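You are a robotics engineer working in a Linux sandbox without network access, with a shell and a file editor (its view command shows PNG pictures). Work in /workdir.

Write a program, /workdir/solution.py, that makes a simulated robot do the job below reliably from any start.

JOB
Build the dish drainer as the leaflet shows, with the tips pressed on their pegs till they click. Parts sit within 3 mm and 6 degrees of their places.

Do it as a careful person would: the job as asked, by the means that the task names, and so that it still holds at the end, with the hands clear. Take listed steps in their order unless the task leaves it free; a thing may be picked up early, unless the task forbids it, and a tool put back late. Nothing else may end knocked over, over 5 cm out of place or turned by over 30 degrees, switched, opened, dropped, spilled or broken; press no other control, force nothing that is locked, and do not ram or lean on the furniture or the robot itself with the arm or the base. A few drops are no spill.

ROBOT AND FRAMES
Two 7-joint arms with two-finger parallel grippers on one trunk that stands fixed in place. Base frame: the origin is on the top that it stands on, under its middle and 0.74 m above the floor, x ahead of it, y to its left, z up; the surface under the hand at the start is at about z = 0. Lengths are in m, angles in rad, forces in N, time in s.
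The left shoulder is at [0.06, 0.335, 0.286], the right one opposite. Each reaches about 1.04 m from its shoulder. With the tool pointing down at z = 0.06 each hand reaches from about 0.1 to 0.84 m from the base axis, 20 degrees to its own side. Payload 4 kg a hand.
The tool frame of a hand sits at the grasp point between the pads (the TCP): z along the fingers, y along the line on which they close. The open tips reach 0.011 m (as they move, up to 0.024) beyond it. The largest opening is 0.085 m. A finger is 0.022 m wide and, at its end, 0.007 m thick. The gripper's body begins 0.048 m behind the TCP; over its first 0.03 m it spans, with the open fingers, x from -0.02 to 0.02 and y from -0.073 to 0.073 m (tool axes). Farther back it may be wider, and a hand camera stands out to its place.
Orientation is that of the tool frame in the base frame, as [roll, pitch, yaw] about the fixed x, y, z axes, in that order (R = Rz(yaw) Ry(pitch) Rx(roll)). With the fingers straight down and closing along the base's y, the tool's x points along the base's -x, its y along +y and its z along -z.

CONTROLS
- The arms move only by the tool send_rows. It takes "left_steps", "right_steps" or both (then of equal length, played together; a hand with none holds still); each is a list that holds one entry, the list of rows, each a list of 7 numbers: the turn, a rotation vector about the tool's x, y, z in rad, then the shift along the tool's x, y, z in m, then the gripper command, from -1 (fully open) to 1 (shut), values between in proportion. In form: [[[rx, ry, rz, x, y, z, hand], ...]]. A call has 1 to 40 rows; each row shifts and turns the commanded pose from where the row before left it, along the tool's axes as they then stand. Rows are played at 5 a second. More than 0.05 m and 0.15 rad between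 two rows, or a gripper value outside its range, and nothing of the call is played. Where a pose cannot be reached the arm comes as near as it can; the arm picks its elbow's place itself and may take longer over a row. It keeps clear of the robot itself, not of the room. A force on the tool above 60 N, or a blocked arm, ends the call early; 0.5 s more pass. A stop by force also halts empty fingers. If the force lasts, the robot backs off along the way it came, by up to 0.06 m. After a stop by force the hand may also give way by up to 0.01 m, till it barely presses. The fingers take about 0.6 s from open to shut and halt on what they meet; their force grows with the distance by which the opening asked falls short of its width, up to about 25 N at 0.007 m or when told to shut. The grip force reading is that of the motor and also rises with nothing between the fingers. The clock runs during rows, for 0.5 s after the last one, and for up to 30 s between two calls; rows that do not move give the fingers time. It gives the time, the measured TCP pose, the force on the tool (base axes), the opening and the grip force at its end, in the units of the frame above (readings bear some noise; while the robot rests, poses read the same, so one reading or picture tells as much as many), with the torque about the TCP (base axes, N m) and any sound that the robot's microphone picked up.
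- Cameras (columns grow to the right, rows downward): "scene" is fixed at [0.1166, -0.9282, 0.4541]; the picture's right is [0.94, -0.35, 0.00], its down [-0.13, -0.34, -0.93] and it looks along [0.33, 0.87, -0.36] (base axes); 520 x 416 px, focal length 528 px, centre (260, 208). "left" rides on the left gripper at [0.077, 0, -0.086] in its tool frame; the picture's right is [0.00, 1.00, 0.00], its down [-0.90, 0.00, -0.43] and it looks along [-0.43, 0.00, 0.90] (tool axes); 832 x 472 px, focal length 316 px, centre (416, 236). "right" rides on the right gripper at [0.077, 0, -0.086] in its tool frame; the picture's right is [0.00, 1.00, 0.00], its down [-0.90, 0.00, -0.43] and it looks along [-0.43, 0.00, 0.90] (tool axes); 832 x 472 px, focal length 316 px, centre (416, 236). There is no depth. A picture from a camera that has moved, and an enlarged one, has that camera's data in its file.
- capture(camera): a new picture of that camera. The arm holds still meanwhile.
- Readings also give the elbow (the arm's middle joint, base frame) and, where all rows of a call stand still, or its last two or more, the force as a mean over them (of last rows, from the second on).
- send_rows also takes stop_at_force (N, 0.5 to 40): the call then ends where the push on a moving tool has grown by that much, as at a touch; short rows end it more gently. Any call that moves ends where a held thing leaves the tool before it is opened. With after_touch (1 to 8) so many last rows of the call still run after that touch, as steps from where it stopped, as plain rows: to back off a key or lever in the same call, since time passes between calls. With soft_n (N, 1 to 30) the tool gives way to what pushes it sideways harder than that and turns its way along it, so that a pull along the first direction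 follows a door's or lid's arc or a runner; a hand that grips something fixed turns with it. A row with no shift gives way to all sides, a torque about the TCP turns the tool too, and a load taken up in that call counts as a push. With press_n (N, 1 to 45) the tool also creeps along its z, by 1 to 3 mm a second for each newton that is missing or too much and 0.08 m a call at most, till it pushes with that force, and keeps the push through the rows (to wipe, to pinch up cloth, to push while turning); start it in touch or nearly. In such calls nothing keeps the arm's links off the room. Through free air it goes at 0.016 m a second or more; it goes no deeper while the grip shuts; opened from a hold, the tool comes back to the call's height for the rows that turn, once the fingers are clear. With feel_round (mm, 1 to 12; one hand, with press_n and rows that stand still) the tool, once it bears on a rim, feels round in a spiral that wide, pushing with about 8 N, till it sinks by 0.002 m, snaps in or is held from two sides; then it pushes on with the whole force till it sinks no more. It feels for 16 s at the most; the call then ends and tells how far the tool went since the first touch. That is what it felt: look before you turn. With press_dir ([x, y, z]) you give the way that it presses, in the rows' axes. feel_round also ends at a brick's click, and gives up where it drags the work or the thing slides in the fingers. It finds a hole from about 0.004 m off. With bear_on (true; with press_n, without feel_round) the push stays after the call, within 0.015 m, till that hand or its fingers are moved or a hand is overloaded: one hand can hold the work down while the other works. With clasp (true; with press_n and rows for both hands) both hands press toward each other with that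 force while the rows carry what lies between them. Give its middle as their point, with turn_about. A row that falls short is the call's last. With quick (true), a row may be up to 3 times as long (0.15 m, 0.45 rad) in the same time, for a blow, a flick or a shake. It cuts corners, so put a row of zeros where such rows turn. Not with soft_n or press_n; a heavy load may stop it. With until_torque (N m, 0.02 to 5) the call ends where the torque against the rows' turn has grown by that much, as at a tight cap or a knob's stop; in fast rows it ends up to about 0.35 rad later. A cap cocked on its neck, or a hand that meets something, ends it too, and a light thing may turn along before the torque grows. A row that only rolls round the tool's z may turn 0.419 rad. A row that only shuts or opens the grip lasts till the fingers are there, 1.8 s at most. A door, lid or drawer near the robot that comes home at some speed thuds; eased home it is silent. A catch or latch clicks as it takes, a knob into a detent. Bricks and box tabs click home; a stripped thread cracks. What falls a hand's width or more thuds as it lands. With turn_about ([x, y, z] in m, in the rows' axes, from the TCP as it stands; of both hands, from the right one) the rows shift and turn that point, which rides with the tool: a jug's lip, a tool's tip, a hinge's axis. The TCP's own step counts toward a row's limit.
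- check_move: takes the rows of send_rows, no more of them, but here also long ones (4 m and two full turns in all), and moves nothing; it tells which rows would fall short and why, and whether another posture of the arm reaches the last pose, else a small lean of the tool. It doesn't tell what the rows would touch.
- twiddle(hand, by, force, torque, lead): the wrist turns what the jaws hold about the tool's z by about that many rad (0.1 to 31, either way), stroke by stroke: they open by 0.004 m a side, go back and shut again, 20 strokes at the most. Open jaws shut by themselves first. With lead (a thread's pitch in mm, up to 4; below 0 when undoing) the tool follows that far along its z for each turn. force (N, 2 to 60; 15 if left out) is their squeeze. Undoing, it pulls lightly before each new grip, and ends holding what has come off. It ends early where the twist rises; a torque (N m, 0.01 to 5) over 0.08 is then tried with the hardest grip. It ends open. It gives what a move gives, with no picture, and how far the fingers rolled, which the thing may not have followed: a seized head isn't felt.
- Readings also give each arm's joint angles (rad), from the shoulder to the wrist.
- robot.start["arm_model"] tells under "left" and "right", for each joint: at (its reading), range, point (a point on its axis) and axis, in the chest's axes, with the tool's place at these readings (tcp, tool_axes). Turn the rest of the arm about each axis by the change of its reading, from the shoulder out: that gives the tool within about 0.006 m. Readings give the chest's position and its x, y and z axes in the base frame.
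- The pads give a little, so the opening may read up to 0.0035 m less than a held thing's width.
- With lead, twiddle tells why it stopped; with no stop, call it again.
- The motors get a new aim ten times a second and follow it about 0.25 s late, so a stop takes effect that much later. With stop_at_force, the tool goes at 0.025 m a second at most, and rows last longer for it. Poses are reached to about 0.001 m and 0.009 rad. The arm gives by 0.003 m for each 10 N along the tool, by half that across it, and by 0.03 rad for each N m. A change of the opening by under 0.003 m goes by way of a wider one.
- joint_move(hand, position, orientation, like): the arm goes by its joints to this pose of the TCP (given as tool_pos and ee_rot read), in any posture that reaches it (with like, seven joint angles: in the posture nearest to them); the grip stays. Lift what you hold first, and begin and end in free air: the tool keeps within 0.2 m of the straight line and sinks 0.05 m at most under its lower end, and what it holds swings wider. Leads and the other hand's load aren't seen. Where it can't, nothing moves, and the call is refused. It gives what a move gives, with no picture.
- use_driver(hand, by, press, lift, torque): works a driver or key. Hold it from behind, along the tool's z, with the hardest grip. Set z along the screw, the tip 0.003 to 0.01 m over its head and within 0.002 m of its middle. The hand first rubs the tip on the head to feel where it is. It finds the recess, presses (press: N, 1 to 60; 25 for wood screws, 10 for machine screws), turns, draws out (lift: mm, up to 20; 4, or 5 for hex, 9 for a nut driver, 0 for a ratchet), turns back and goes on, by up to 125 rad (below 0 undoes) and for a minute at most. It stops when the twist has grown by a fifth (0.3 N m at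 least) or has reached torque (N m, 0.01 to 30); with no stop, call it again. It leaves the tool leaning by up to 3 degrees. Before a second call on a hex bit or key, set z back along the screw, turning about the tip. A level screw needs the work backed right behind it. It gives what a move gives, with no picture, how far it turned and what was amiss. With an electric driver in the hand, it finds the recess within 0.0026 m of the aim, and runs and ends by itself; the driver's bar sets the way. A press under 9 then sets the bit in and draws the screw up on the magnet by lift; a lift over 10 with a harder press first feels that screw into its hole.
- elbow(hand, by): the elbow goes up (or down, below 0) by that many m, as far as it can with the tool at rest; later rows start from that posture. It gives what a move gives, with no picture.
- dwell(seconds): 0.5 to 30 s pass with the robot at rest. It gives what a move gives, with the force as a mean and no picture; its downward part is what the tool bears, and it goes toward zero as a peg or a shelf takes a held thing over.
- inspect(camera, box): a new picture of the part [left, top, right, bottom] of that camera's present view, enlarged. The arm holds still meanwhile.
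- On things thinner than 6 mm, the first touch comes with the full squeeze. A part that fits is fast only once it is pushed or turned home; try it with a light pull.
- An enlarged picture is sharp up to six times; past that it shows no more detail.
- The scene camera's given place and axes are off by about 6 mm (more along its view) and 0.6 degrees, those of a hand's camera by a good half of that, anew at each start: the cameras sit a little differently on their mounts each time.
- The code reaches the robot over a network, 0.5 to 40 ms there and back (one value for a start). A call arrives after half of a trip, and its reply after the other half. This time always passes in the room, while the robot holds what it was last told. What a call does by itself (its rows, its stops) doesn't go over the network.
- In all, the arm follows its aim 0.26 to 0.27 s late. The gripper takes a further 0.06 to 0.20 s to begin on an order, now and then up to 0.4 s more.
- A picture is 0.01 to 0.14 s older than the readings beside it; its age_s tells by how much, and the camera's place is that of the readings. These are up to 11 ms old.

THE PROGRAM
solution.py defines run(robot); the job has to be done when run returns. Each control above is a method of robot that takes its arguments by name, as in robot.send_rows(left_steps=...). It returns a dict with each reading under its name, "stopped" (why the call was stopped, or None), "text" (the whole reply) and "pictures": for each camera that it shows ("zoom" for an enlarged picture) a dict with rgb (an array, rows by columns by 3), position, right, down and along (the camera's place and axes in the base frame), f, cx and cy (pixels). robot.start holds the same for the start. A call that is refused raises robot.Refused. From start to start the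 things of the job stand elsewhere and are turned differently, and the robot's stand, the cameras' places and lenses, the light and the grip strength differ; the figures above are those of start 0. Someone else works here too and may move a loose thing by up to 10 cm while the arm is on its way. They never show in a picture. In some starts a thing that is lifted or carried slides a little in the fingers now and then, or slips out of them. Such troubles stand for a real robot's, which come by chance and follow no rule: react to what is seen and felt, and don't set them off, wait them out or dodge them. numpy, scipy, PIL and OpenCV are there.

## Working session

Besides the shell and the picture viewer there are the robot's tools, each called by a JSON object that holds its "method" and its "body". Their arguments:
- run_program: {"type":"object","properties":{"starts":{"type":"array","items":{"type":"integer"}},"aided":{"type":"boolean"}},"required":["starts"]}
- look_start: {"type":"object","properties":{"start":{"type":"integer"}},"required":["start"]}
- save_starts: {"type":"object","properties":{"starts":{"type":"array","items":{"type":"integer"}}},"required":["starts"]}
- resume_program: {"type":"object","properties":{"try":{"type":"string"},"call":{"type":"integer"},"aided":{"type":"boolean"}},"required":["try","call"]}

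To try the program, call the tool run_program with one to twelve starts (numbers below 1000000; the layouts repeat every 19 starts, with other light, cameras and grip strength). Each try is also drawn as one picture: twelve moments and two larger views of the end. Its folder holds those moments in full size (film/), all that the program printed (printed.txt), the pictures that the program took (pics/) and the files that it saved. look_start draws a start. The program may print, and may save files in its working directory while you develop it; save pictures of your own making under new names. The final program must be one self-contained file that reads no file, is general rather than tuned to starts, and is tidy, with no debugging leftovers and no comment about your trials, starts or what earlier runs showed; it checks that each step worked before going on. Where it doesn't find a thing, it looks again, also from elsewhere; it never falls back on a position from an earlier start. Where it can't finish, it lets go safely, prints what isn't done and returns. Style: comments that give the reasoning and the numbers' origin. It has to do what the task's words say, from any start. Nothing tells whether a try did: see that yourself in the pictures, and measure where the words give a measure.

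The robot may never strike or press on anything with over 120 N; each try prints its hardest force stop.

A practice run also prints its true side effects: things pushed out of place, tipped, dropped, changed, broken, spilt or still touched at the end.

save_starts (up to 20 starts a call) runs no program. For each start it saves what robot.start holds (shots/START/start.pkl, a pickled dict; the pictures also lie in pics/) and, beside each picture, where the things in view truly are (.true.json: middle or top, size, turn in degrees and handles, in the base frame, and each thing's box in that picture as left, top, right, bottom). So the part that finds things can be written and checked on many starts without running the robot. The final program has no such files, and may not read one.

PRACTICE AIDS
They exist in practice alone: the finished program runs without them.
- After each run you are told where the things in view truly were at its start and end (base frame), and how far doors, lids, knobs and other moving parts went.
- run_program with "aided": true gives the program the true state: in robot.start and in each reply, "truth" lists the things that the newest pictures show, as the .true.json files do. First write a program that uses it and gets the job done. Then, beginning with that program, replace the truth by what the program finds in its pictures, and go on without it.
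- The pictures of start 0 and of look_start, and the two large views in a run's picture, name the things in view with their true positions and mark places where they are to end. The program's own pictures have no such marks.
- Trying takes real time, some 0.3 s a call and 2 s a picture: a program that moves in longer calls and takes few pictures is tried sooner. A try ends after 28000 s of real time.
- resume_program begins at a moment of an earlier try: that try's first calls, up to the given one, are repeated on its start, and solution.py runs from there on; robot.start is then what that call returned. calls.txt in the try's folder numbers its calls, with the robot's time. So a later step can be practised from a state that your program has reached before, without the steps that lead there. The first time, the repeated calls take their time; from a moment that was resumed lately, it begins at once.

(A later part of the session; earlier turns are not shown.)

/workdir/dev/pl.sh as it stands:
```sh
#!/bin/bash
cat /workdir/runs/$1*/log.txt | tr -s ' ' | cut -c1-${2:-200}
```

{"method": "run_program", "body": {"starts": [117,118,119,120,121,122,123,124,125,126,127,128]}}

```text
start 117: the program ran to its end; ended at 13420 s after 6032 calls; force stops 0; side effects: none; picture: runs/019_start117/film.png
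truly, at the start (base frame, m): drainer rail middle [0.152, 0.129, 0.011], turned -130.0 degrees; drainer rail middle [0.152, -0.2, 0.011], turned -83.0 degrees; tall plate hoop middle [0.473, 0.35, 0.064], turned -84.0 degrees; tall plate hoop middle [0.431, 0.345, 0.064], turned -84.0 degrees; tall plate hoop middle [0.514, 0.354, 0.064], turned -84.0 degrees; low plate hoop middle [0.387, 0.341, 0.046], turned -84.0 degrees; low plate hoop middle [0.346, 0.337, 0.046], turned -84.0 degrees; glass peg middle [0.381, -0.245, 0.058], turned 101.0 degrees; glass peg middle [0.425, -0.237, 0.058], turned 101.0 degrees; glass peg middle [0.47, -0.228, 0.058], turned 101.0 degrees; cutlery cup middle [0.36, -0.356, 0.04], turned -107.0 degrees; cup divider middle [0.514, -0.219, 0.054], turned -79.0 degrees; cup divider middle [0.557, -0.21, 0.054], turned -79.0 degrees; peg tip middle [0.236, -0.234, 0.01], turned -76.0 degrees; peg tip middle [0.253, -0.396, 0.01], turned 167.0 degrees; peg tip middle [0.597, -0.332, 0.01], turned 140.0 degrees
truly, at the end (base frame, m): drainer rail middle [0.465, 0.088, 0.019], turned -90.0 degrees; drainer rail middle [0.364, 0.087, 0.019], turned -90.0 degrees; tall plate hoop middle [0.399, 0.18, 0.035], turned -1.0 degrees; tall plate hoop middle [0.414, 0.124, 0.064], turned 2.0 degrees; tall plate hoop middle [0.43, 0.19, 0.036], turned -12.0 degrees; low plate hoop middle [0.487, 0.33, 0.046], turned -63.0 degrees; low plate hoop middle [0.452, 0.306, 0.046], turned -63.0 degrees; glass peg middle [0.353, -0.047, 0.058], turned 135.0 degrees; glass peg middle [0.415, -0.047, 0.058], turned 134.0 degrees; glass peg middle [0.477, -0.046, 0.058], turned 121.0 degrees; cutlery cup middle [0.354, -0.355, 0.04], turned -105.0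 degrees; cup divider middle [0.513, -0.219, 0.054], turned -79.0 degrees; cup divider middle [0.554, -0.211, 0.054], turned -79.0 degrees; peg tip middle [0.415, -0.047, 0.105], turned 45.0 degrees; peg tip middle [0.258, -0.409, 0.01], turned 177.0 degrees; peg tip middle [0.477, -0.046, 0.105], turned -169.0 degrees
it was
hoop 3: it is not where it was
hoop 3: it is not in its seat
hoop 3: it is not between the fingers
hoop 3: it is not between the fingers
hoop 3: it is not between the fingers
hoop 3: it is not between the fingers
hoop 3: it is not between the fingers
hoop 3: it is not between the fingers
hoop 2: it is not between the fingers
hoop 2: it is not between the fingers
hoop 2: it is not between the fingers
hoop 2: it is not between the fingers
hoop 2: it is not between the fingers
hoop 2: it is not between the fingers
hoop 1: it is not in its seat
hoop 1: the tall hoop that is missing was not found
hoop 1: it is not in its seat
hoop 1: the tall hoop that is missing was not found
hoop 1: the tall hoop that is missing was not found
hoop 1: the tall hoop that is missing was not found
hoop 1: the tall hoop that is missing was not found
hoop 1: the tall hoop that is missing was not found
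hoop 1: the tall hoop that is missing was not found
hoop 1: the tall hoop that is missing was not found
hoop 5: the low hoop that is missing was not found
hoop 5: the low hoop that is missing was not found
hoop 5: the low hoop that is missing was not found
hoop 5: the low hoop that is missing was not found
hoop 5: the low hoop that is missing was not found
hoop 5: the low hoop that is missing was not found
hoop 5: the low hoop that is missing was not found
hoop 5: the low hoop that is missing was not found
hoop 5: the low hoop that is missing was not found
hoop 5: the low hoop that is missing was not found
tip 3: the right arm fell short of its pose
tip 3: the right arm fell short of its pose
tip 3: the right arm fell short of its pose
tip 3: the right arm fell short of its pose
tip 3: the right arm fell short of its pose
tip 3: the right arm fell short of its pose
tip 3: the right arm fell short of its pose
tip 3: the right arm fell short of its pose
tip 3: the right arm fell short of its pose
tip 3: the right arm fell short of its pose
cup: the right arm fell short of its pose
cup: the right arm fell short of its pose
cup: the right arm fell short of its pose
cup: the right arm fell short of its pose
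cup: the fingers did not shut on it
cup: the fingers did not shut on it
cup: the fingers did not shut on it
cup: joint_move was refused: it found no way there; nothing moved
cup: joint_move was refused: it found no way there; nothing moved
cup: joint_move was refused: it found no way there; nothing moved
Not done: hoop 4, hoop 3, hoop 1, hoop 5, tip 3, cup, divider 1, divider 2.

start 118: the program ran to its end; ended at 4189 s after 2272 calls; force stops 0; side effects: none; picture: runs/019_start118/film.png
truly, at the start (base frame, m): drainer rail middle [0.195, 0.141, 0.011], turned 31.0 degrees; drainer rail middle [0.194, -0.133, 0.011], turned -49.0 degrees; tall plate hoop middle [0.493, 0.273, 0.064], turned -81.0 degrees; tall plate hoop middle [0.452, 0.266, 0.064], turned -81.0 degrees; tall plate hoop middle [0.535, 0.279, 0.064], turned -81.0 degrees; low plate hoop middle [0.409, 0.26, 0.046], turned -81.0 degrees; low plate hoop middle [0.367, 0.253, 0.046], turned -81.0 degrees; glass peg middle [0.316, -0.343, 0.058], turned 104.0 degrees; glass peg middle [0.36, -0.332, 0.058], turned 104.0 degrees; glass peg middle [0.404, -0.321, 0.058], turned 104.0 degrees; cutlery cup middle [0.404, -0.463, 0.04], turned 163.0 degrees; cup divider middle [0.447, -0.31, 0.054], turned -76.0 degrees; cup divider middle [0.49, -0.3, 0.054], turned -76.0 degrees; peg tip middle [0.574, -0.409, 0.01], turned 73.0 degrees; peg tip middle [0.638, -0.377, 0.01], turned 13.0 degrees; peg tip middle [0.301, -0.569, 0.01], turned 62.0 degrees
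truly, at the end (base frame, m): drainer rail middle [0.365, -0.01, 0.019], turned 90.0 degrees; drainer rail middle [0.465, -0.009, 0.019], turned -90.0 degrees; tall plate hoop middle [0.414, 0.026, 0.064], turned 1.0 degrees; tall plate hoop middle [0.415, -0.01, 0.064], turned 1.0 degrees; tall plate hoop middle [0.415, 0.062, 0.064], turned 1.0 degrees; low plate hoop middle [0.415, -0.081, 0.046], turned -179.0 degrees; low plate hoop middle [0.415, -0.046, 0.046], turned 1.0 degrees; glass peg middle [0.354, -0.144, 0.058], turned 134.0 degrees; glass peg middle [0.415, -0.144, 0.058], turned 134.0 degrees; glass peg middle [0.477, -0.143, 0.058], turned 135.0 degrees; cutlery cup middle [0.414, -0.201, 0.048], turned 90.0 degrees; cup divider middle [0.435, -0.201, 0.058], turned -90.0 degrees; cup divider middle [0.393, -0.201, 0.058], turned -90.0 degrees; peg tip middle [0.415, -0.144, 0.105], turned 118.0 degrees; peg tip middle [0.353, -0.144, 0.105], turned 103.0 degrees; peg tip middle [0.477, -0.144, 0.105], turned 124.0 degrees
rail 1: it is not in its seat
rail 2: it is not in its seat
peg 2: it is not in its seat
peg 2: the peg that is missing was not found
peg 2: the peg that is missing was not found
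peg 2: the peg that is missing was not found
peg 2: the peg that is missing was not found
peg 2: the peg that is missing was not found
peg 2: the peg that is missing was not found
peg 2: the peg that is missing was not found
peg 2: the peg that is missing was not found
peg 2: the peg that is missing was not found
cup: it is not in its seat
divider 2: there is none that a hand can get at
divider 2: there is none that a hand can get at
divider 2: there is none that a hand can get at
divider 2: there is none that a hand can get at
divider 2: there is none that a hand can get at
divider 2: there is none that a hand can get at
divider 2: there is none that a hand can get at
divider 2: there is none that a hand can get at
divider 2: there is none that a hand can get at
divider 2: there is none that a hand can get at
Not done: peg 2, divider 2.

start 119: the program ran to its end; ended at 1369 s after 756 calls; force stops 0; side effects: none; picture: runs/019_start119/film.png
truly, at the start (base frame, m): drainer rail middle [0.112, 0.029, 0.011], turned 108.0 degrees; drainer rail middle [0.214, 0.034, 0.011], turned -83.0 degrees; tall plate hoop middle [0.436, 0.381, 0.064], turned -72.0 degrees; tall plate hoop middle [0.396, 0.368, 0.064], turned -72.0 degrees; tall plate hoop middle [0.476, 0.394, 0.064], turned -72.0 degrees; low plate hoop middle [0.355, 0.354, 0.046], turned -72.0 degrees; low plate hoop middle [0.315, 0.341, 0.046], turned -72.0 degrees; glass peg middle [0.28, -0.196, 0.058], turned 91.0 degrees; glass peg middle [0.325, -0.195, 0.058], turned 91.0 degrees; glass peg middle [0.37, -0.194, 0.058], turned 91.0 degrees; cutlery cup middle [0.359, -0.352, 0.04], turned -147.0 degrees; cup divider middle [0.416, -0.194, 0.054], turned -89.0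 degrees; cup divider middle [0.46, -0.193, 0.054], turned -89.0 degrees; peg tip middle [0.196, -0.416, 0.01], turned -123.0 degrees; peg tip middle [0.511, -0.299, 0.01], turned 132.0 degrees; peg tip middle [0.271, -0.316, 0.01], turned -81.0 degrees
truly, at the end (base frame, m): drainer rail middle [0.364, 0.088, 0.019], turned -90.0 degrees; drainer rail middle [0.464, 0.089, 0.019], turned -90.0 degrees; tall plate hoop middle [0.415, 0.16, 0.064], turned 1.0 degrees; tall plate hoop middle [0.414, 0.088, 0.064], turned 1.0 degrees; tall plate hoop middle [0.414, 0.124, 0.064], turned 1.0 degrees; low plate hoop middle [0.414, 0.017, 0.046], turned 1.0 degrees; low plate hoop middle [0.415, 0.05, 0.046], turned 1.0 degrees; glass peg middle [0.353, -0.046, 0.058], turned 101.0 degrees; glass peg middle [0.415, -0.046, 0.058], turned 105.0 degrees; glass peg middle [0.477, -0.046, 0.058], turned 90.0 degrees; cutlery cup middle [0.414, -0.105, 0.048], turned 90.0 degrees; cup divider middle [0.393, -0.105, 0.058], turned -90.0 degrees; cup divider middle [0.374, -0.373, 0.002], turned -120.0 degrees; peg tip middle [0.415, -0.046, 0.105], turned 42.0 degrees; peg tip middle [0.477, -0.046, 0.105], turned 178.0 degrees; peg tip middle [0.353, -0.046, 0.105], turned -171.0 degrees
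rail 2: it is not where it was
divider 1: it slipped out of the fingers
divider 2: there is none that a hand can get at
divider 2: there is none that a hand can get at
divider 2: there is none that a hand can get at
divider 2: there is none that a hand can get at
divider 2: there is none that a hand can get at
divider 2: there is none that a hand can get at
divider 2: there is none that a hand can get at
divider 2: there is none that a hand can get at
divider 2: there is none that a hand can get at
divider 2: there is none that a hand can get at
divider 1: it is not in its seat
divider 1: it is not in its seat
Not done: hoop 4, divider 2.

start 120: the program ran to its end; ended at 813 s after 503 calls; force stops 0; side effects: none; picture: runs/019_start120/film.png
truly, at the start (base frame, m): drainer rail middle [0.222, 0.22, 0.011], turned -83.0 degrees; drainer rail middle [0.148, -0.094, 0.011], turned -83.0 degrees; tall plate hoop middle [0.468, 0.317, 0.064], turned -80.0 degrees; tall plate hoop middle [0.426, 0.31, 0.064], turned -80.0 degrees; tall plate hoop middle [0.509, 0.325, 0.064], turned -80.0 degrees; low plate hoop middle [0.383, 0.302, 0.046], turned -80.0 degrees; low plate hoop middle [0.342, 0.295, 0.046], turned -80.0 degrees; glass peg middle [0.306, -0.207, 0.058], turned 86.0 degrees; glass peg middle [0.351, -0.21, 0.058], turned 86.0 degrees; glass peg middle [0.396, -0.213, 0.058], turned 86.0 degrees; cutlery cup middle [0.606, -0.277, 0.04], turned 103.0 degrees; cup divider middle [0.441, -0.217, 0.054], turned -94.0 degrees; cup divider middle [0.485, -0.22, 0.054], turned -94.0 degrees; peg tip middle [0.489, -0.369, 0.01], turned 105.0 degrees; peg tip middle [0.428, -0.345, 0.01], turned 146.0 degrees; peg tip middle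 [0.162, -0.27, 0.01], turned -40.0 degrees
truly, at the end (base frame, m): drainer rail middle [0.365, 0.087, 0.019], turned -90.0 degrees; drainer rail middle [0.465, 0.089, 0.019], turned -90.0 degrees; tall plate hoop middle [0.416, 0.124, 0.064], turned 1.0 degrees; tall plate hoop middle [0.415, 0.088, 0.064], turned 1.0 degrees; tall plate hoop middle [0.415, 0.16, 0.064], turned 1.0 degrees; low plate hoop middle [0.416, 0.016, 0.046], turned 1.0 degrees; low plate hoop middle [0.415, 0.052, 0.046], turned 1.0 degrees; glass peg middle [0.353, -0.046, 0.058], turned 103.0 degrees; glass peg middle [0.477, -0.046, 0.058], turned 90.0 degrees; glass peg middle [0.415, -0.046, 0.058], turned 105.0 degrees; cutlery cup middle [0.415, -0.104, 0.048], turned 90.0 degrees; cup divider middle [0.437, -0.103, 0.058], turned -90.0 degrees; cup divider middle [0.394, -0.104, 0.058], turned -90.0 degrees; peg tip middle [0.477, -0.046, 0.105], turned 150.0 degrees; peg tip middle [0.415, -0.046, 0.105], turned 161.0 degrees; peg tip middle [0.353, -0.046, 0.105], turned 95.0 degrees
divider 1: it is not in its seat
The drainer is built.

start 121: the program ran to its end; ended at 1344 s after 750 calls; force stops 0; side effects: none; picture: runs/019_start121/film.png
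truly, at the start (base frame, m): drainer rail middle [0.184, 0.173, 0.011], turned 16.0 degrees; drainer rail middle [0.172, -0.043, 0.011], turned 135.0 degrees; tall plate hoop middle [0.351, 0.334, 0.064], turned -87.0 degrees; tall plate hoop middle [0.309, 0.332, 0.064], turned -87.0 degrees; tall plate hoop middle [0.392, 0.336, 0.064], turned -87.0 degrees; low plate hoop middle [0.265, 0.33, 0.046], turned -87.0 degrees; low plate hoop middle [0.223, 0.327, 0.046], turned -87.0 degrees; glass peg middle [0.319, -0.232, 0.058], turned 96.0 degrees; glass peg middle [0.364, -0.227, 0.058], turned 96.0 degrees; glass peg middle [0.409, -0.222, 0.058], turned 96.0 degrees; cutlery cup middle [0.508, -0.401, 0.04], turned -142.0 degrees; cup divider middle [0.454, -0.218, 0.054], turned -84.0 degrees; cup divider middle [0.497, -0.213, 0.054], turned -84.0 degrees; peg tip middle [0.223, -0.213, 0.01], turned -40.0 degrees; peg tip middle [0.224, -0.324, 0.01], turned 98.0 degrees; peg tip middle [0.62, -0.235, 0.01], turned 70.0 degrees
truly, at the end (base frame, m): drainer rail middle [0.366, 0.087, 0.019], turned -90.0 degrees; drainer rail middle [0.466, 0.089, 0.019], turned 90.0 degrees; tall plate hoop middle [0.416, 0.124, 0.064], turned 1.0 degrees; tall plate hoop middle [0.416, 0.16, 0.064], turned 1.0 degrees; tall plate hoop middle [0.416, 0.088, 0.064], turned 1.0 degrees; low plate hoop middle [0.416, 0.016, 0.046], turned -179.0 degrees; low plate hoop middle [0.415, 0.052, 0.046], turned -180.0 degrees; glass peg middle [0.353, -0.046, 0.058], turned 120.0 degrees; glass peg middle [0.476, -0.046, 0.058], turned 105.0 degrees; glass peg middle [0.415, -0.046, 0.058], turned 119.0 degrees; cutlery cup middle [0.414, -0.105, 0.048], turned -90.0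 degrees; cup divider middle [0.436, -0.105, 0.058], turned -90.0 degrees; cup divider middle [0.393, -0.105, 0.058], turned -91.0 degrees; peg tip middle [0.415, -0.046, 0.105], turned 66.0 degrees; peg tip middle [0.224, -0.324, 0.01], turned 98.0 degrees; peg tip middle [0.477, -0.046, 0.105], turned 86.0 degrees
tip 2: it is not between the fingers
tip 3: it is not between the fingers
tip 3: it is not between the fingers
tip 3: it is not between the fingers
tip 3: it is not between the fingers
tip 3: it is not between the fingers
tip 3: it is not between the fingers
tip 3: it is not between the fingers
tip 3: it is not between the fingers
tip 3: it is not between the fingers
tip 3: it is not between the fingers
Not done: tip 3.

start 122: the program ran to its end; ended at 1651 s after 951 calls; force stops 0; side effects: none; picture: runs/019_start122/film.png
truly, at the start (base frame, m): drainer rail middle [0.129, 0.081, 0.011], turned 85.0 degrees; drainer rail middle [0.212, -0.088, 0.011], turned -96.0 degrees; tall plate hoop middle [0.395, 0.289, 0.064], turned -114.0 degrees; tall plate hoop middle [0.356, 0.305, 0.064], turned -114.0 degrees; tall plate hoop middle [0.433, 0.272, 0.064], turned -114.0 degrees; low plate hoop middle [0.317, 0.323, 0.046], turned -114.0 degrees; low plate hoop middle [0.278, 0.34, 0.046], turned -114.0 degrees; glass peg middle [0.273, -0.247, 0.058], turned 89.0 degrees; glass peg middle [0.318, -0.248, 0.058], turned 89.0 degrees; glass peg middle [0.363, -0.248, 0.058], turned 89.0 degrees; cutlery cup middle [0.255, -0.513, 0.04], turned 38.0 degrees; cup divider middle [0.409, -0.249, 0.054], turned -91.0 degrees; cup divider middle [0.453, -0.249, 0.054], turned -91.0 degrees; peg tip middle [0.459, -0.323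, 0.01], turned 142.0 degrees; peg tip middle [0.255, -0.337, 0.01], turned 115.0 degrees; peg holder middle [0.361, -0.248, 0.015], turned -91.0 degrees
truly, at the end (base frame, m): drainer rail middle [0.415, 0.039, 0.019], turned 90.0 degrees; drainer rail middle [0.315, 0.038, 0.019], turned -90.0 degrees; tall plate hoop middle [0.365, 0.074, 0.064], turned 1.0 degrees; tall plate hoop middle [0.365, 0.11, 0.064], turned 1.0 degrees; tall plate hoop middle [0.365, 0.038, 0.064], turned 1.0 degrees; low plate hoop middle [0.365, -0.034, 0.046], turned -179.0 degrees; low plate hoop middle [0.365, 0.002, 0.046], turned 1.0 degrees; glass peg middle [0.302, -0.096, 0.058], turned -165.0 degrees; glass peg middle [0.364, -0.096, 0.058], turned 105.0 degrees; glass peg middle [0.426, -0.096, 0.058], turned 105.0 degrees; cutlery cup middle [0.363, -0.154, 0.048], turned 90.0 degrees; cup divider middle [0.384, -0.153, 0.058], turned -90.0 degrees; cup divider middle [0.342, -0.153, 0.058], turned -90.0 degrees; peg tip middle [0.253, 0.047, 0.01], turned 3.0 degrees; peg tip middle [0.426, -0.096, 0.105], turned -143.0 degrees; peg tip middle [0.365, -0.096, 0.105], turned -109.0 degrees
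tip 3: it slipped out of the fingers
tip 3: there is none that a hand can get at
tip 3: there is none that a hand can get at
tip 3: there is none that a hand can get at
tip 3: there is none that a hand can get at
tip 3: there is none that a hand can get at
tip 3: there is none that a hand can get at
tip 3: there is none that a hand can get at
tip 3: there is none that a hand can get at
tip 3: there is none that a hand can get at
cup: it slipped out of the fingers
rail 2: it is not in its seat
divider 1: it is not in its seat
divider 1: the right arm fell short of its pose
divider 1: the right arm fell short of its pose
divider 1: it is not in its seat
divider 1: it is not in its seat
divider 1: the right arm fell short of its pose
divider 1: it is not in its seat
divider 1: the right arm fell short of its pose
divider 1: it is not in its seat
divider 1: the right arm fell short of its pose
Not done: tip 3, divider 1.

start 123: the program ran to its end; ended at 921 s after 534 calls; force stops 0; side effects: none; picture: runs/019_start123/film.png
truly, at the start (base frame, m): drainer rail middle [0.184, -0.03, 0.011], turned 179.0 degrees; drainer rail middle [0.136, -0.192, 0.011], turned 28.0 degrees; tall plate hoop middle [0.442, 0.152, 0.064], turned -97.0 degrees; tall plate hoop middle [0.401, 0.157, 0.064], turned -97.0 degrees; tall plate hoop middle [0.484, 0.147, 0.064], turned -97.0 degrees; low plate hoop middle [0.357, 0.162, 0.046], turned -97.0 degrees; low plate hoop middle [0.316, 0.167, 0.046], turned -97.0 degrees; glass peg middle [0.341, -0.407, 0.058], turned 91.0 degrees; glass peg middle [0.386, -0.406, 0.058], turned 91.0 degrees; glass peg middle [0.431, -0.406, 0.058], turned 91.0 degrees; cutlery cup middle [0.436, -0.531, 0.04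], turned 18.0 degrees; cup divider middle [0.476, -0.405, 0.054], turned -89.0 degrees; cup divider middle [0.52, -0.404, 0.054], turned -89.0 degrees; peg tip middle [0.288, -0.578, 0.01], turned 119.0 degrees; peg tip middle [0.683, -0.408, 0.01], turned -61.0 degrees; peg tip middle [0.324, -0.628, 0.01], turned -162.0 degrees
truly, at the end (base frame, m): drainer rail middle [0.465, -0.111, 0.019], turned -90.0 degrees; drainer rail middle [0.365, -0.112, 0.019], turned 90.0 degrees; tall plate hoop middle [0.414, -0.076, 0.064], turned -179.0 degrees; tall plate hoop middle [0.415, -0.112, 0.064], turned -179.0 degrees; tall plate hoop middle [0.415, -0.04, 0.064], turned 1.0 degrees; low plate hoop middle [0.415, -0.184, 0.046], turned -179.0 degrees; low plate hoop middle [0.415, -0.148, 0.046], turned -179.0 degrees; glass peg middle [0.353, -0.246, 0.058], turned 120.0 degrees; glass peg middle [0.477, -0.246, 0.058], turned 119.0 degrees; glass peg middle [0.415, -0.246, 0.058], turned 120.0 degrees; cutlery cup middle [0.415, -0.304, 0.048], turned 90.0 degrees; cup divider middle [0.435, -0.303, 0.058], turned -90.0 degrees; cup divider middle [0.394, -0.303, 0.058], turned -90.0 degrees; peg tip middle [0.477, -0.246, 0.106], turned 178.0 degrees; peg tip middle [0.353, -0.246, 0.105], turned 164.0 degrees; peg tip middle [0.415, -0.246, 0.105], turned -102.0 degrees
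rail 1: the fingers met something on their way to it
rail 2: it slipped out of the fingers
The drainer is built.

start 124: the program ran to its end; ended at 1543 s after 872 calls; force stops 0; side effects: none; picture: runs/019_start124/film.png
truly, at the start (base frame, m): drainer rail middle [0.184, -0.098, 0.011], turned 132.0 degrees; drainer rail middle [0.149, -0.311, 0.011], turned -84.0 degrees; tall plate hoop middle [0.431, 0.225, 0.064], turned -75.0 degrees; tall plate hoop middle [0.391, 0.215, 0.064], turned -75.0 degrees; tall plate hoop middle [0.472, 0.236, 0.064], turned -75.0 degrees; low plate hoop middle [0.349, 0.204, 0.046], turned -75.0 degrees; low plate hoop middle [0.308, 0.193, 0.046], turned -75.0 degrees; glass peg middle [0.327, -0.291, 0.058], turned 90.0 degrees; glass peg middle [0.372, -0.291, 0.058], turned 90.0 degrees; glass peg middle [0.417, -0.291, 0.058], turned 90.0 degrees; cutlery cup middle [0.616, -0.434, 0.04], turned 104.0 degrees; cup divider middle [0.462, -0.291, 0.054], turned -90.0 degrees; cup divider middle [0.506, -0.291, 0.054], turned -90.0 degrees; peg tip middle [0.477, -0.5, 0.01], turned 12.0 degrees; peg tip middle [0.451, -0.398, 0.01], turned -52.0 degrees; peg tip middle [0.398, -0.387, 0.01], turned -111.0 degrees
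truly, at the end (base frame, m): drainer rail middle [0.465, -0.012, 0.019], turned 90.0 degrees; drainer rail middle [0.365, -0.013, 0.019], turned 90.0 degrees; tall plate hoop middle [0.415, 0.059, 0.064], turned 2.0 degrees; tall plate hoop middle [0.415, -0.013, 0.064], turned 1.0 degrees; tall plate hoop middle [0.414, 0.023, 0.064], turned 1.0 degrees; low plate hoop middle [0.415, -0.085, 0.046], turned -179.0 degrees; low plate hoop middle [0.415, -0.049, 0.046], turned 1.0 degrees; glass peg middle [0.353, -0.147, 0.058], turned 105.0 degrees; glass peg middle [0.415, -0.147, 0.058], turned 120.0 degrees; glass peg middle [0.477, -0.146, 0.058], turned 121.0 degrees; cutlery cup middle [0.414, -0.205, 0.048], turned 90.0 degrees; cup divider middle [0.435, -0.204, 0.058], turned -89.0 degrees; cup divider middle [0.393, -0.204, 0.058], turned -89.0 degrees; peg tip middle [0.477, -0.147, 0.105], turned 43.0 degrees; peg tip middle [0.415, -0.147, 0.105], turned -37.0 degrees; peg tip middle [0.353, -0.147, 0.105], turned -93.0 degrees
tip 1: it is not between the fingers
divider 1: it is not in its seat
divider 1: the right arm fell short of its pose
divider 1: the right arm fell short of its pose
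divider 1: the right arm fell short of its pose
divider 1: the right arm fell short of its pose
divider 1: the right arm fell short of its pose
divider 1: the right arm fell short of its pose
divider 1: the right arm fell short of its pose
divider 1: the right arm fell short of its pose
divider 1: the right arm fell short of its pose
divider 2: it is not in its seat
divider 2: the right arm fell short of its pose
divider 2: it is not in its seat
divider 2: it is not in its seat
divider 2: the right arm fell short of its pose
divider 2: the right arm fell short of its pose
divider 2: the right arm fell short of its pose
divider 2: the right arm fell short of its pose
divider 2: the right arm fell short of its pose
divider 2: the right arm fell short of its pose
Not done: divider 1, divider 2.

start 125: the program ran to its end; ended at 5739 s after 3084 calls; force stops 0; side effects: none; picture: runs/019_start125/film.png
truly, at the start (base frame, m): drainer rail middle [0.15, 0.099, 0.011], turned 30.0 degrees; drainer rail middle [0.143, -0.33, 0.011], turned 84.0 degrees; tall plate hoop middle [0.456, 0.228, 0.064], turned -89.0 degrees; tall plate hoop middle [0.414, 0.227, 0.064], turned -89.0 degrees; tall plate hoop middle [0.498, 0.228, 0.064], turned -89.0 degrees; low plate hoop middle [0.37, 0.227, 0.046], turned -89.0 degrees; low plate hoop middle [0.328, 0.226, 0.046], turned -89.0 degrees; glass peg middle [0.301, -0.34, 0.058], turned 103.0 degrees; glass peg middle [0.345, -0.33, 0.058], turned 103.0 degrees; glass peg middle [0.389, -0.32, 0.058], turned 103.0 degrees; cutlery cup middle [0.352, -0.544, 0.04], turned -118.0 degrees; cup divider middle [0.433, -0.31, 0.054], turned -77.0 degrees; cup divider middle [0.476, -0.3, 0.054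], turned -77.0 degrees; peg tip middle [0.218, -0.124, 0.01], turned -7.0 degrees; peg tip middle [0.408, -0.439, 0.01], turned 179.0 degrees; peg holder middle [0.387, -0.32, 0.015], turned -77.0 degrees
truly, at the end (base frame, m): drainer rail middle [0.466, -0.011, 0.019], turned 90.0 degrees; drainer rail middle [0.366, -0.012, 0.019], turned -90.0 degrees; tall plate hoop middle [0.415, -0.012, 0.064], turned 1.0 degrees; tall plate hoop middle [0.415, 0.024, 0.064], turned 1.0 degrees; tall plate hoop middle [0.416, 0.06, 0.064], turned 1.0 degrees; low plate hoop middle [0.416, -0.084, 0.046], turned -179.0 degrees; low plate hoop middle [0.415, -0.048, 0.046], turned 1.0 degrees; glass peg middle [0.353, -0.146, 0.058], turned -152.0 degrees; glass peg middle [0.415, -0.146, 0.058], turned 135.0 degrees; glass peg middle [0.477, -0.146, 0.058], turned 135.0 degrees; cutlery cup middle [0.414, -0.205, 0.048], turned -90.0 degrees; cup divider middle [0.417, -0.299, 0.054], turned -76.0 degrees; cup divider middle [0.522, -0.277, 0.006], turned -106.0 degrees; peg tip middle [0.415, -0.146, 0.105], turned -24.0 degrees; peg tip middle [0.477, -0.146, 0.105], turned -151.0 degrees; peg tip middle [0.353, -0.146, 0.105], turned 14.0 degrees
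divider 1: the right arm fell short of its pose
divider 1: the right arm fell short of its pose
divider 1: the right arm fell short of its pose
divider 1: the right arm fell short of its pose
divider 1: the right arm fell short of its pose
divider 1: the right arm fell short of its pose
divider 1: the right arm fell short of its pose
divider 1: the right arm fell short of its pose
divider 1: the right arm fell short of its pose
divider 1: the right arm fell short of its pose
divider 2: it slipped out of the fingers
divider 2: the right arm fell short of its pose
divider 2: the right arm fell short of its pose
divider 2: the right arm fell short of its pose
divider 2: the right arm fell short of its pose
divider 2: the right arm fell short of its pose
divider 2: the right arm fell short of its pose
divider 2: the right arm fell short of its pose
divider 2: the right arm fell short of its pose
divider 2: the right arm fell short of its pose
peg 2: it is not in its seat
peg 2: the peg that is missing was not found
peg 2: the peg that is missing was not found
peg 2: the peg that is missing was not found
peg 2: the peg that is missing was not found
peg 2: the peg that is missing was not found
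peg 2: the peg that is missing was not found
peg 2: the peg that is missing was not found
peg 2: the peg that is missing was not found
peg 2: the peg that is missing was not found
cup: it is not in its seat
cup: it is not in its seat
Not done: peg 2, divider 1, divider 2.

start 126: the program crashed; ended at 971 s after 525 calls; force stops 0; side effects: none; picture: runs/019_start126/film.png
truly, at the start (base frame, m): drainer rail middle [0.186, 0.128, 0.011], turned 38.0 degrees; drainer rail middle [0.267, -0.125, 0.011], turned -91.0 degrees; tall plate hoop middle [0.554, 0.342, 0.064], turned -105.0 degrees; tall plate hoop middle [0.513, 0.352, 0.064], turned -105.0 degrees; tall plate hoop middle [0.594, 0.331, 0.064], turned -105.0 degrees; low plate hoop middle [0.471, 0.364, 0.046], turned -105.0 degrees; low plate hoop middle [0.43, 0.375, 0.046], turned -105.0 degrees; glass peg middle [0.342, -0.214, 0.058], turned 86.0 degrees; glass peg middle [0.387, -0.217, 0.058], turned 86.0 degrees; glass peg middle [0.432, -0.22, 0.058], turned 86.0 degrees; cutlery cup middle [0.309, -0.372, 0.04], turned 145.0 degrees; cup divider middle [0.477, -0.223, 0.054], turned -94.0 degrees; cup divider middle [0.521, -0.226, 0.054], turned -94.0 degrees; peg tip middle [0.175, -0.033, 0.01], turned -106.0 degrees; peg tip middle [0.177, 0.01, 0.01], turned 3.0 degrees; peg tip middle [0.499, -0.392, 0.01], turned -163.0 degrees
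truly, at the end (base frame, m): drainer rail middle [0.364, 0.088, 0.019], turned -90.0 degrees; drainer rail middle [0.464, 0.089, 0.019], turned -90.0 degrees; tall plate hoop middle [0.415, 0.16, 0.064], turned 2.0 degrees; tall plate hoop middle [0.414, 0.124, 0.064], turned 2.0 degrees; tall plate hoop middle [0.415, 0.088, 0.064], turned 1.0 degrees; low plate hoop middle [0.415, 0.016, 0.046], turned 1.0 degrees; low plate hoop middle [0.414, 0.052, 0.046], turned 1.0 degrees; glass peg middle [0.353, -0.046, 0.058], turned 105.0 degrees; glass peg middle [0.415, -0.046, 0.058], turned 105.0 degrees; glass peg middle [0.477, -0.046, 0.058], turned 105.0 degrees; cutlery cup middle [0.416, -0.106, 0.048], turned 90.0 degrees; cup divider middle [0.437, -0.107, 0.058], turned -89.0 degrees; cup divider middle [0.395, -0.107, 0.058], turned -90.0 degrees; peg tip middle [0.415, -0.046, 0.105], turned -92.0 degrees; peg tip middle [0.477, -0.046, 0.105], turned 4.0 degrees; peg tip middle [0.353, -0.046, 0.105], turned -118.0 degrees
rail 2: it is not between the fingers
rail 1: there is none that a hand can get at
rail 1: there is none that a hand can get at
rail 1: there is none that a hand can get at
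rail 1: there is none that a hand can get at
rail 1: there is none that a hand can get at
rail 1: there is none that a hand can get at
rail 1: there is none that a hand can get at
rail 1: there is none that a hand can get at
rail 1: there is none that a hand can get at
rail 1: there is none that a hand can get at
rail 2: the left arm fell short of its pose
rail 2: the left arm fell short of its pose
rail 2: the left arm fell short of its pose
rail 2: the left arm fell short of its pose
rail 2: the left arm fell short of its pose
rail 2: the left arm fell short of its pose
rail 2: the left arm fell short of its pose
rail 2: the left arm fell short of its pose
rail 2: the left arm fell short of its pose
rail 2: the left arm fell short of its pose
Traceback (most recent call last):
  File "solution.py", line 2105, in run
    step()
    ~~~~^^
  File "solution.py", line 2097, in build
    self.inspect()
    ~~~~~~~~~~~~^^
  File "solution.py", line 2073, in inspect
    miss = self.misfit(seat, seat.part, views)
  File "solution.py", line 1928, in misfit
    home = self.home_for(seat, thing)
  File "solution.py", line 1829, in home_for
    return nearest_like(seat.kind, seat.pose(self.tray), thing.pose)
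                                   ~~~~~~~~~^^^^^^^^^^^
  File "solution.py", line 1434, in pose
    a, b = [(nearest_like("rail", rail.pose, tray.pose) @ self.offset)[:3, 3]
                                  ^^^^^^^^^
AttributeError: 'NoneType' object has no attribute 'pose'

start 127: the program ran to its end; ended at 1351 s after 744 calls; force stops 0; side effects: none; picture: runs/019_start127/film.png
truly, at the start (base frame, m): drainer rail middle [0.264, -0.072, 0.011], turned 93.0 degrees; drainer rail middle [0.185, -0.234, 0.011], turned -87.0 degrees; tall plate hoop middle [0.427, 0.129, 0.064], turned -98.0 degrees; tall plate hoop middle [0.386, 0.135, 0.064], turned -98.0 degrees; tall plate hoop middle [0.469, 0.123, 0.064], turned -98.0 degrees; low plate hoop middle [0.343, 0.141, 0.046], turned -98.0 degrees; low plate hoop middle [0.301, 0.147, 0.046], turned -98.0 degrees; glass peg middle [0.356, -0.428, 0.058], turned 94.0 degrees; glass peg middle [0.401, -0.425, 0.058], turned 94.0 degrees; glass peg middle [0.445, -0.422, 0.058], turned 94.0 degrees; cutlery cup middle [0.434, -0.559, 0.04], turned -134.0 degrees; cup divider middle [0.491, -0.418, 0.054], turned -86.0 degrees; cup divider middle [0.535, -0.415, 0.054], turned -86.0 degrees; peg tip middle [0.246, -0.595, 0.01], turned 73.0 degrees; peg tip middle [0.212, -0.487, 0.01], turned 2.0 degrees; peg tip middle [0.253, -0.206, 0.01], turned 88.0 degrees
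truly, at the end (base frame, m): drainer rail middle [0.464, -0.111, 0.019], turned 90.0 degrees; drainer rail middle [0.364, -0.113, 0.019], turned -90.0 degrees; tall plate hoop middle [0.414, -0.076, 0.064], turned -179.0 degrees; tall plate hoop middle [0.414, -0.04, 0.064], turned 1.0 degrees; tall plate hoop middle [0.414, -0.112, 0.064], turned -179.0 degrees; low plate hoop middle [0.414, -0.184, 0.046], turned -179.0 degrees; low plate hoop middle [0.414, -0.148, 0.046], turned -179.0 degrees; glass peg middle [0.352, -0.246, 0.058], turned 135.0 degrees; glass peg middle [0.415, -0.246, 0.058], turned 120.0 degrees; glass peg middle [0.477, -0.246, 0.058], turned 121.0 degrees; cutlery cup middle [0.414, -0.304, 0.048], turned -90.0 degrees; cup divider middle [0.434, -0.303, 0.058], turned -90.0 degrees; cup divider middle [0.392, -0.303, 0.058], turned -90.0 degrees; peg tip middle [0.477, -0.246, 0.105], turned 148.0 degrees; peg tip middle [0.415, -0.246, 0.105], turned 167.0 degrees; peg tip middle [0.253, -0.206, 0.01], turned 88.0 degrees
tip 2: it is not between the fingers
tip 3: it is not between the fingers
tip 3: it is not between the fingers
tip 3: it is not between the fingers
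tip 3: it is not between the fingers
tip 3: it is not between the fingers
tip 3: it is not between the fingers
tip 3: it is not between the fingers
tip 3: it is not between the fingers
tip 3: it is not between the fingers
tip 3: it is not between the fingers
Not done: tip 3.

start 128: the program ran to its end; ended at 10612 s after 5803 calls; force stops 0; side effects: none; picture: runs/019_start128/film.png
truly, at the start (base frame, m): drainer rail middle [0.224, 0.1, 0.011], turned 111.0 degrees; drainer rail middle [0.183, -0.193, 0.011], turned -115.0 degrees; tall plate hoop middle [0.397, 0.323, 0.064], turned -81.0 degrees; tall plate hoop middle [0.355, 0.317, 0.064], turned -81.0 degrees; tall plate hoop middle [0.438, 0.33, 0.064], turned -81.0 degrees; low plate hoop middle [0.312, 0.31, 0.046], turned -81.0 degrees; low plate hoop middle [0.271, 0.303, 0.046], turned -81.0 degrees; glass peg middle [0.356, -0.199, 0.058], turned 86.0 degrees; glass peg middle [0.401, -0.203, 0.058], turned 86.0 degrees; glass peg middle [0.446, -0.206, 0.058], turned 86.0 degrees; cutlery cup middle [0.601, -0.317, 0.04], turned 87.0 degrees; cup divider middle [0.491, -0.21, 0.054], turned -94.0 degrees; cup divider middle [0.535, -0.213, 0.054], turned -94.0 degrees; peg tip middle [0.366, -0.342, 0.01], turned 73.0 degrees; peg tip middle [0.444, -0.353, 0.01], turned -137.0 degrees; peg tip middle [0.459, -0.303, 0.01], turned -41.0 degrees
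truly, at the end (base frame, m): drainer rail middle [0.465, 0.089, 0.019], turned 90.0 degrees; drainer rail middle [0.365, 0.087, 0.019], turned -90.0 degrees; tall plate hoop middle [0.415, 0.124, 0.064], turned 1.0 degrees; tall plate hoop middle [0.416, 0.16, 0.064], turned 1.0 degrees; tall plate hoop middle [0.415, 0.088, 0.064], turned 1.0 degrees; low plate hoop middle [0.415, 0.016, 0.046], turned 1.0 degrees; low plate hoop middle [0.415, 0.052, 0.046], turned -179.0 degrees; glass peg middle [0.477, -0.046, 0.058], turned 90.0 degrees; glass peg middle [0.415, -0.046, 0.058], turned 105.0 degrees; glass peg middle [0.353, -0.046, 0.058], turned 105.0 degrees; cutlery cup middle [0.416, -0.106, 0.048], turned 90.0 degrees; cup divider middle [0.437, -0.107, 0.058], turned -90.0 degrees; cup divider middle [0.394, -0.107, 0.058], turned -90.0 degrees; peg tip middle [0.353, -0.046, 0.105], turned 119.0 degrees; peg tip middle [0.477, -0.046, 0.105], turned -93.0 degrees; peg tip middle [0.415, -0.046, 0.105], turned -11.0 degrees
rail 1: it is not in its seat
rail 2: it is not in its seat
peg 1: it is not in its seat
peg 1: the peg that is missing was not found
peg 1: the peg that is missing was not found
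peg 1: the peg that is missing was not found
peg 1: the peg that is missing was not found
peg 1: the peg that is missing was not found
peg 1: the peg that is missing was not found
peg 1: the peg that is missing was not found
peg 1: the peg that is missing was not found
peg 1: the peg that is missing was not found
peg 2: it is not in its seat
peg 2: the peg that is missing was not found
peg 2: the peg that is missing was not found
peg 2: the peg that is missing was not found
peg 2: the peg that is missing was not found
peg 2: the peg that is missing was not found
peg 2: the peg that is missing was not found
peg 2: the peg that is missing was not found
peg 2: the peg that is missing was not found
peg 2: the peg that is missing was not found
peg 3: it is not in its seat
peg 3: the peg that is missing was not found
peg 3: the peg that is missing was not found
peg 3: the peg that is missing was not found
peg 3: the peg that is missing was not found
peg 3: the peg that is missing was not found
peg 3: the peg that is missing was not found
peg 3: the peg that is missing was not found
peg 3: the peg that is missing was not found
peg 3: the peg that is missing was not found
cup: it is not in its seat
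divider 1: there is none that a hand can get at
divider 1: there is none that a hand can get at
divider 1: there is none that a hand can get at
divider 1: there is none that a hand can get at
divider 1: there is none that a hand can get at
divider 1: there is none that a hand can get at
divider 1: there is none that a hand can get at
divider 1: there is none that a hand can get at
divider 1: there is none that a hand can get at
divider 1: there is none that a hand can get at
Not done: peg 1, peg 2, peg 3, divider 1.
```

```bash
cd /workdir; ls dev/src; grep -h "by joints" runs/019_*/log.txt | wc -l; grep -h "check_move" runs/019_*/log.txt | sed 's/.*(row [0-9]*: //' | cut -c1-50 | sed 's/short by.*//' | sort | uniq -c | sort -rn | head; echo; grep -n -m1 -B8 "fell short" runs/019_start124/log.txt | tr -s ' ' | cut -c1-250; echo;  grep -n -m1 -B6 "fell short" runs/019_start125/log.txt | tr -s ' ' | cut -c1-250; echo; grep -n -m1 -B4 "fell short" runs/019_start126/log.txt | tr -s ' ' | cut -c1-250
```

```text
a_shapes.py
b_vision.py
c_find.py
d_motion.py
e_plan.py
f_bench.py
g_job.py
665
      1 joint 6 at its end (1 is at the shoulder); short b

323- there? [-0.33 -0.3 -0.06 0.45 -0.38 0.44] 0.34 0.16 0.33 105 !!
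324-PRINT divider 1: it is not in its seat
325-CHECKPOINT 504 trouble real 1514
326- settle divider [ 396.48 -248.69 32.83 -3.82 36.8 88.42] 0.28 0.2 low 21.79 False [111, 112, 113]
327- settle divider [ 392.03 -204.11 104.19 179.97 0.87 -88.94] 0.68 0.62 low 11.94 False [120, 121, 122]
328- placed divider 1 [ 2.62 2.65 0.75 0.06 -0.69 0.58] miss 3.62 0.76 0.32 !!
329- there? [-0.01 -0. 0. -0. 0.01 -0. ] 0.76 0.65 0.32 123 
330- correcting right 1.15 0.02
331:PRINT divider 1: the right arm fell short of its pose

287-divider 1
288- grip right cost 0.33 site [ 0. 0. 80.] 16.0 0.0 [ 476.46 -299.5 97.6 -179.1 0. 102.64] [ 392.72 -205.6 100.81 180. 0. 90.11] 768.5
289- pre-pick [ 0.07 -0.52 0.01 -0.94 -0. 0.15]
290- there? [-0.01 -0.01 0.02 -0. 0. -0.02] 0.91 0.79 0.12 91 
291- there? [ 0.35 0.2 0.01 0.08 -0.06 0.22] 0.93 0.69 0.17 92 
292- closed 4.3 25.8 [-0.6 0.1 0.6] [-1.01 1.35 -0.28]
293:PRINT divider 1: the right arm fell short of its pose

311-CHECKPOINT 483 trouble real 1730
312- placed rail 2 [0.64 2.53 0.73 4.43 0.85 0.13] miss 2.0 0.6 0.98 
313- there? [ 0.3 0.95 0.08 -0. 0.27 -0.18] 0.3 0.24 1.04 102 !!
314- grip left cost 15.55 site [-72. 0. 14.] 34.0 0.0 [ 365.94 167.19 37.5 -180. 45. 89.88] [ 366.44 168.11 37.5 -180. 45. 89.96] 793.1
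315:PRINT rail 2: the left arm fell short of its pose
```

```bash
cd /workdir; dev/pl.sh 019_start117 170 | awk '/^hoop 4/{p=1} p' | grep -v CHECKP | head -48
```

```text
hoop 4
 grip left cost 0.57 site [ 0. 0. 70.] 24.0 0.0 [345.09 336.59 87.7 179.51 0. -84.07] [414.28 51.95 88.24 180. 0. 0.21] 456.5
 pre-pick [-0. 0. 0. 0. 0. 0.]
 there? [-0. 0. 0. 0. 0. 0.] 0.0 0.02 0.28 46 !!
PRINT hoop 4: it is not where it was
 settle low hoop [451.2 378.99 63.72 106.14 -79.13 10.53] 0.38 0.15 low 8.74 True [50, 51, 52]
 by joints !! [-0.64 0.54 -1.01 1.66 0.48 1.22 1.64]
 settle low hoop [427.45 336.63 27.29 47.96 -50.25 112.52] 0.35 0.65 low -12.78 False [53, 54, 55]
 by joints !! [ 0.5 0.56 0.95 1.38 -0.45 1.42 -1.7 ]
 settle low hoop [450.74 377.36 42.11 48.59 -69.6 73.17] 0.41 0.27 low -6.97 False [56, 57, 58]
 by joints !! [-0.59 0.65 -1. 1.46 0.55 1.32 1.64]
 settle low hoop [460.04 394.91 76.78 78.37 -71.7 37.37] 0.41 0.21 low 26.51 False [59, 60, 61]
 by joints !! [ 0.35 0.61 0.92 1.26 -0.47 1.49 -1.72]
 settle low hoop [459.15 377.27 60.65 145.79 -78.52 -28.64] 0.41 0.23 low -0.53 False [68, 69, 70]
 settle low hoop [ 535.96 111.47 79.02 -155.18 -2.92 90.67] 0.27 0.31 low 7.82 False [71, 72, 73]
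 settle low hoop [ 494.32 -66.65 40.23 -129.54 64.89 142.01] 0.43 0.45 low -23.36 True [74, 75, 76]
 settle low hoop [440.46 -2.58 -6.17 58.54 0.56 90.35] 0.24 0.26 low -8.08 True [77, 78, 79]
 by joints !! [-0.63 0.52 -0.95 1.3 -0.02 1.41 1.34]
 settle low hoop [454.79 378.73 63.29 59.85 -82.52 58.42] 0.34 0.15 low 10.94 True [87, 88, 89]
 settle low hoop [447.55 55.77 -0.02 49.99 4.2 90.79] 0.22 0.25 low -4.74 True [90, 91, 92]
 settle low hoop [443.8 -49.61 -13.97 58.71 -9.74 102.6 ] 0.21 0.35 low -23.84 True [93, 94, 95]
 settle low hoop [ 498.36 -64.34 32.03 -114.72 72.47 153.21] 0.39 0.3 low -25.66 True [96, 97, 98]
PRINT hoop 4: the low hoop that is missing was not found
 grip left cost 9.51 site [ 0. 0. 70.] 24.0 0.0 [382.86 340.83 94.12 164.74 0. 95.93] [414. 55.61 94.68 165. 0. 0.25] 908.4
 by joints !! [ 0.79 0.65 0.97 1.57 -0.56 1.21 -1.6 ]
 pre-pick [ 0.03 1.68 -0.01 -0.51 0. 0.48]
 there? [-0. 0.01 -0. -0. -0. 0.01] 0.05 0.04 0.3 99 !!
PRINT hoop 4: it is not where it was
 by joints !! [-1.01 0.2 -1.15 1.78 0.2 1.29 -0.21]
 settle low hoop [455.99 367.43 33.13 43.41 -77.29 75.9 ] 0.48 0.29 low -18.09 True [103, 104, 105]
 settle low hoop [498.96 380.72 46. 47.71 -59.39 75.05] 0.31 0.17 low 1.12 False [106, 107, 108]
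 settle low hoop [ 526.96 400.98 73.91 -141.97 64.75 151. ] 0.45 -0.04 low 6.25 False [109, 110, 111]
 settle low hoop [461.41 377.73 55.56 133.13 -85.19 -15.48] 0.47 0.47 low -0.46 False [112, 113, 114]
 settle low hoop [459.76 371.44 24.45 9.42 -77.87 109.57] 0.37 0.29 low -26.75 True [121, 122, 123]
 by joints !! [ 0.86 0.61 1.34 1.72 -0.61 1.32 -1.45]
 settle low hoop [ 494.61 -65.52 37.37 -124.98 65.35 145.98] 0.38 0.46 low -24.46 True [124, 125, 126]
 by joints !! [ 0.79 0.64 0.97 1.54 -0.55 1.25 -1.61]
 settle low hoop [440.19 106.17 -14.93 59.96 17.55 89.04] 0.18 0.26 low -31.54 True [127, 128, 129]
 by joints !! [ 0.89 0.74 1.01 1.37 -0.62 1.36 -1.61]
 settle low hoop [435.58 103.39 -4.56 60.64 -0.33 90.18] 0.19 0.24 low -6.35 True [130, 131, 132]
 by joints !! [-0.13 0.77 -1.03 1.53 0.69 1.23 1.54]
 settle low hoop [458.64 370.14 28.14 36.54 -83.74 81.45] 0.52 0.21 low -24.28 True [140, 141, 142]
 settle low hoop [447.68 91.36 -3.73 49.4 7.55 91.53] 0.2 0.3 low -11.33 True [143, 144, 145]
 settle low hoop [ 497.4 -65.65 35.07 -128.01 66.62 141.78] 0.42 0.44 low -27.5 True [146, 147, 148]
 settle low hoop [442.63 -2.15 -9.81 56.4 -0.05 90.34] 0.23 0.26 low -11.19 True [149, 150, 151]
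PRINT hoop 4: the low hoop that is missing was not found
 by joints !! [ 0.3 0.65 -0.95 1.23 0.52 1.51 1.71]
 settle low hoop [492.78 57.3 102.01 170. 2.96 91.22] 0.23 0.14 low 25.39 False [155, 156, 157]
```

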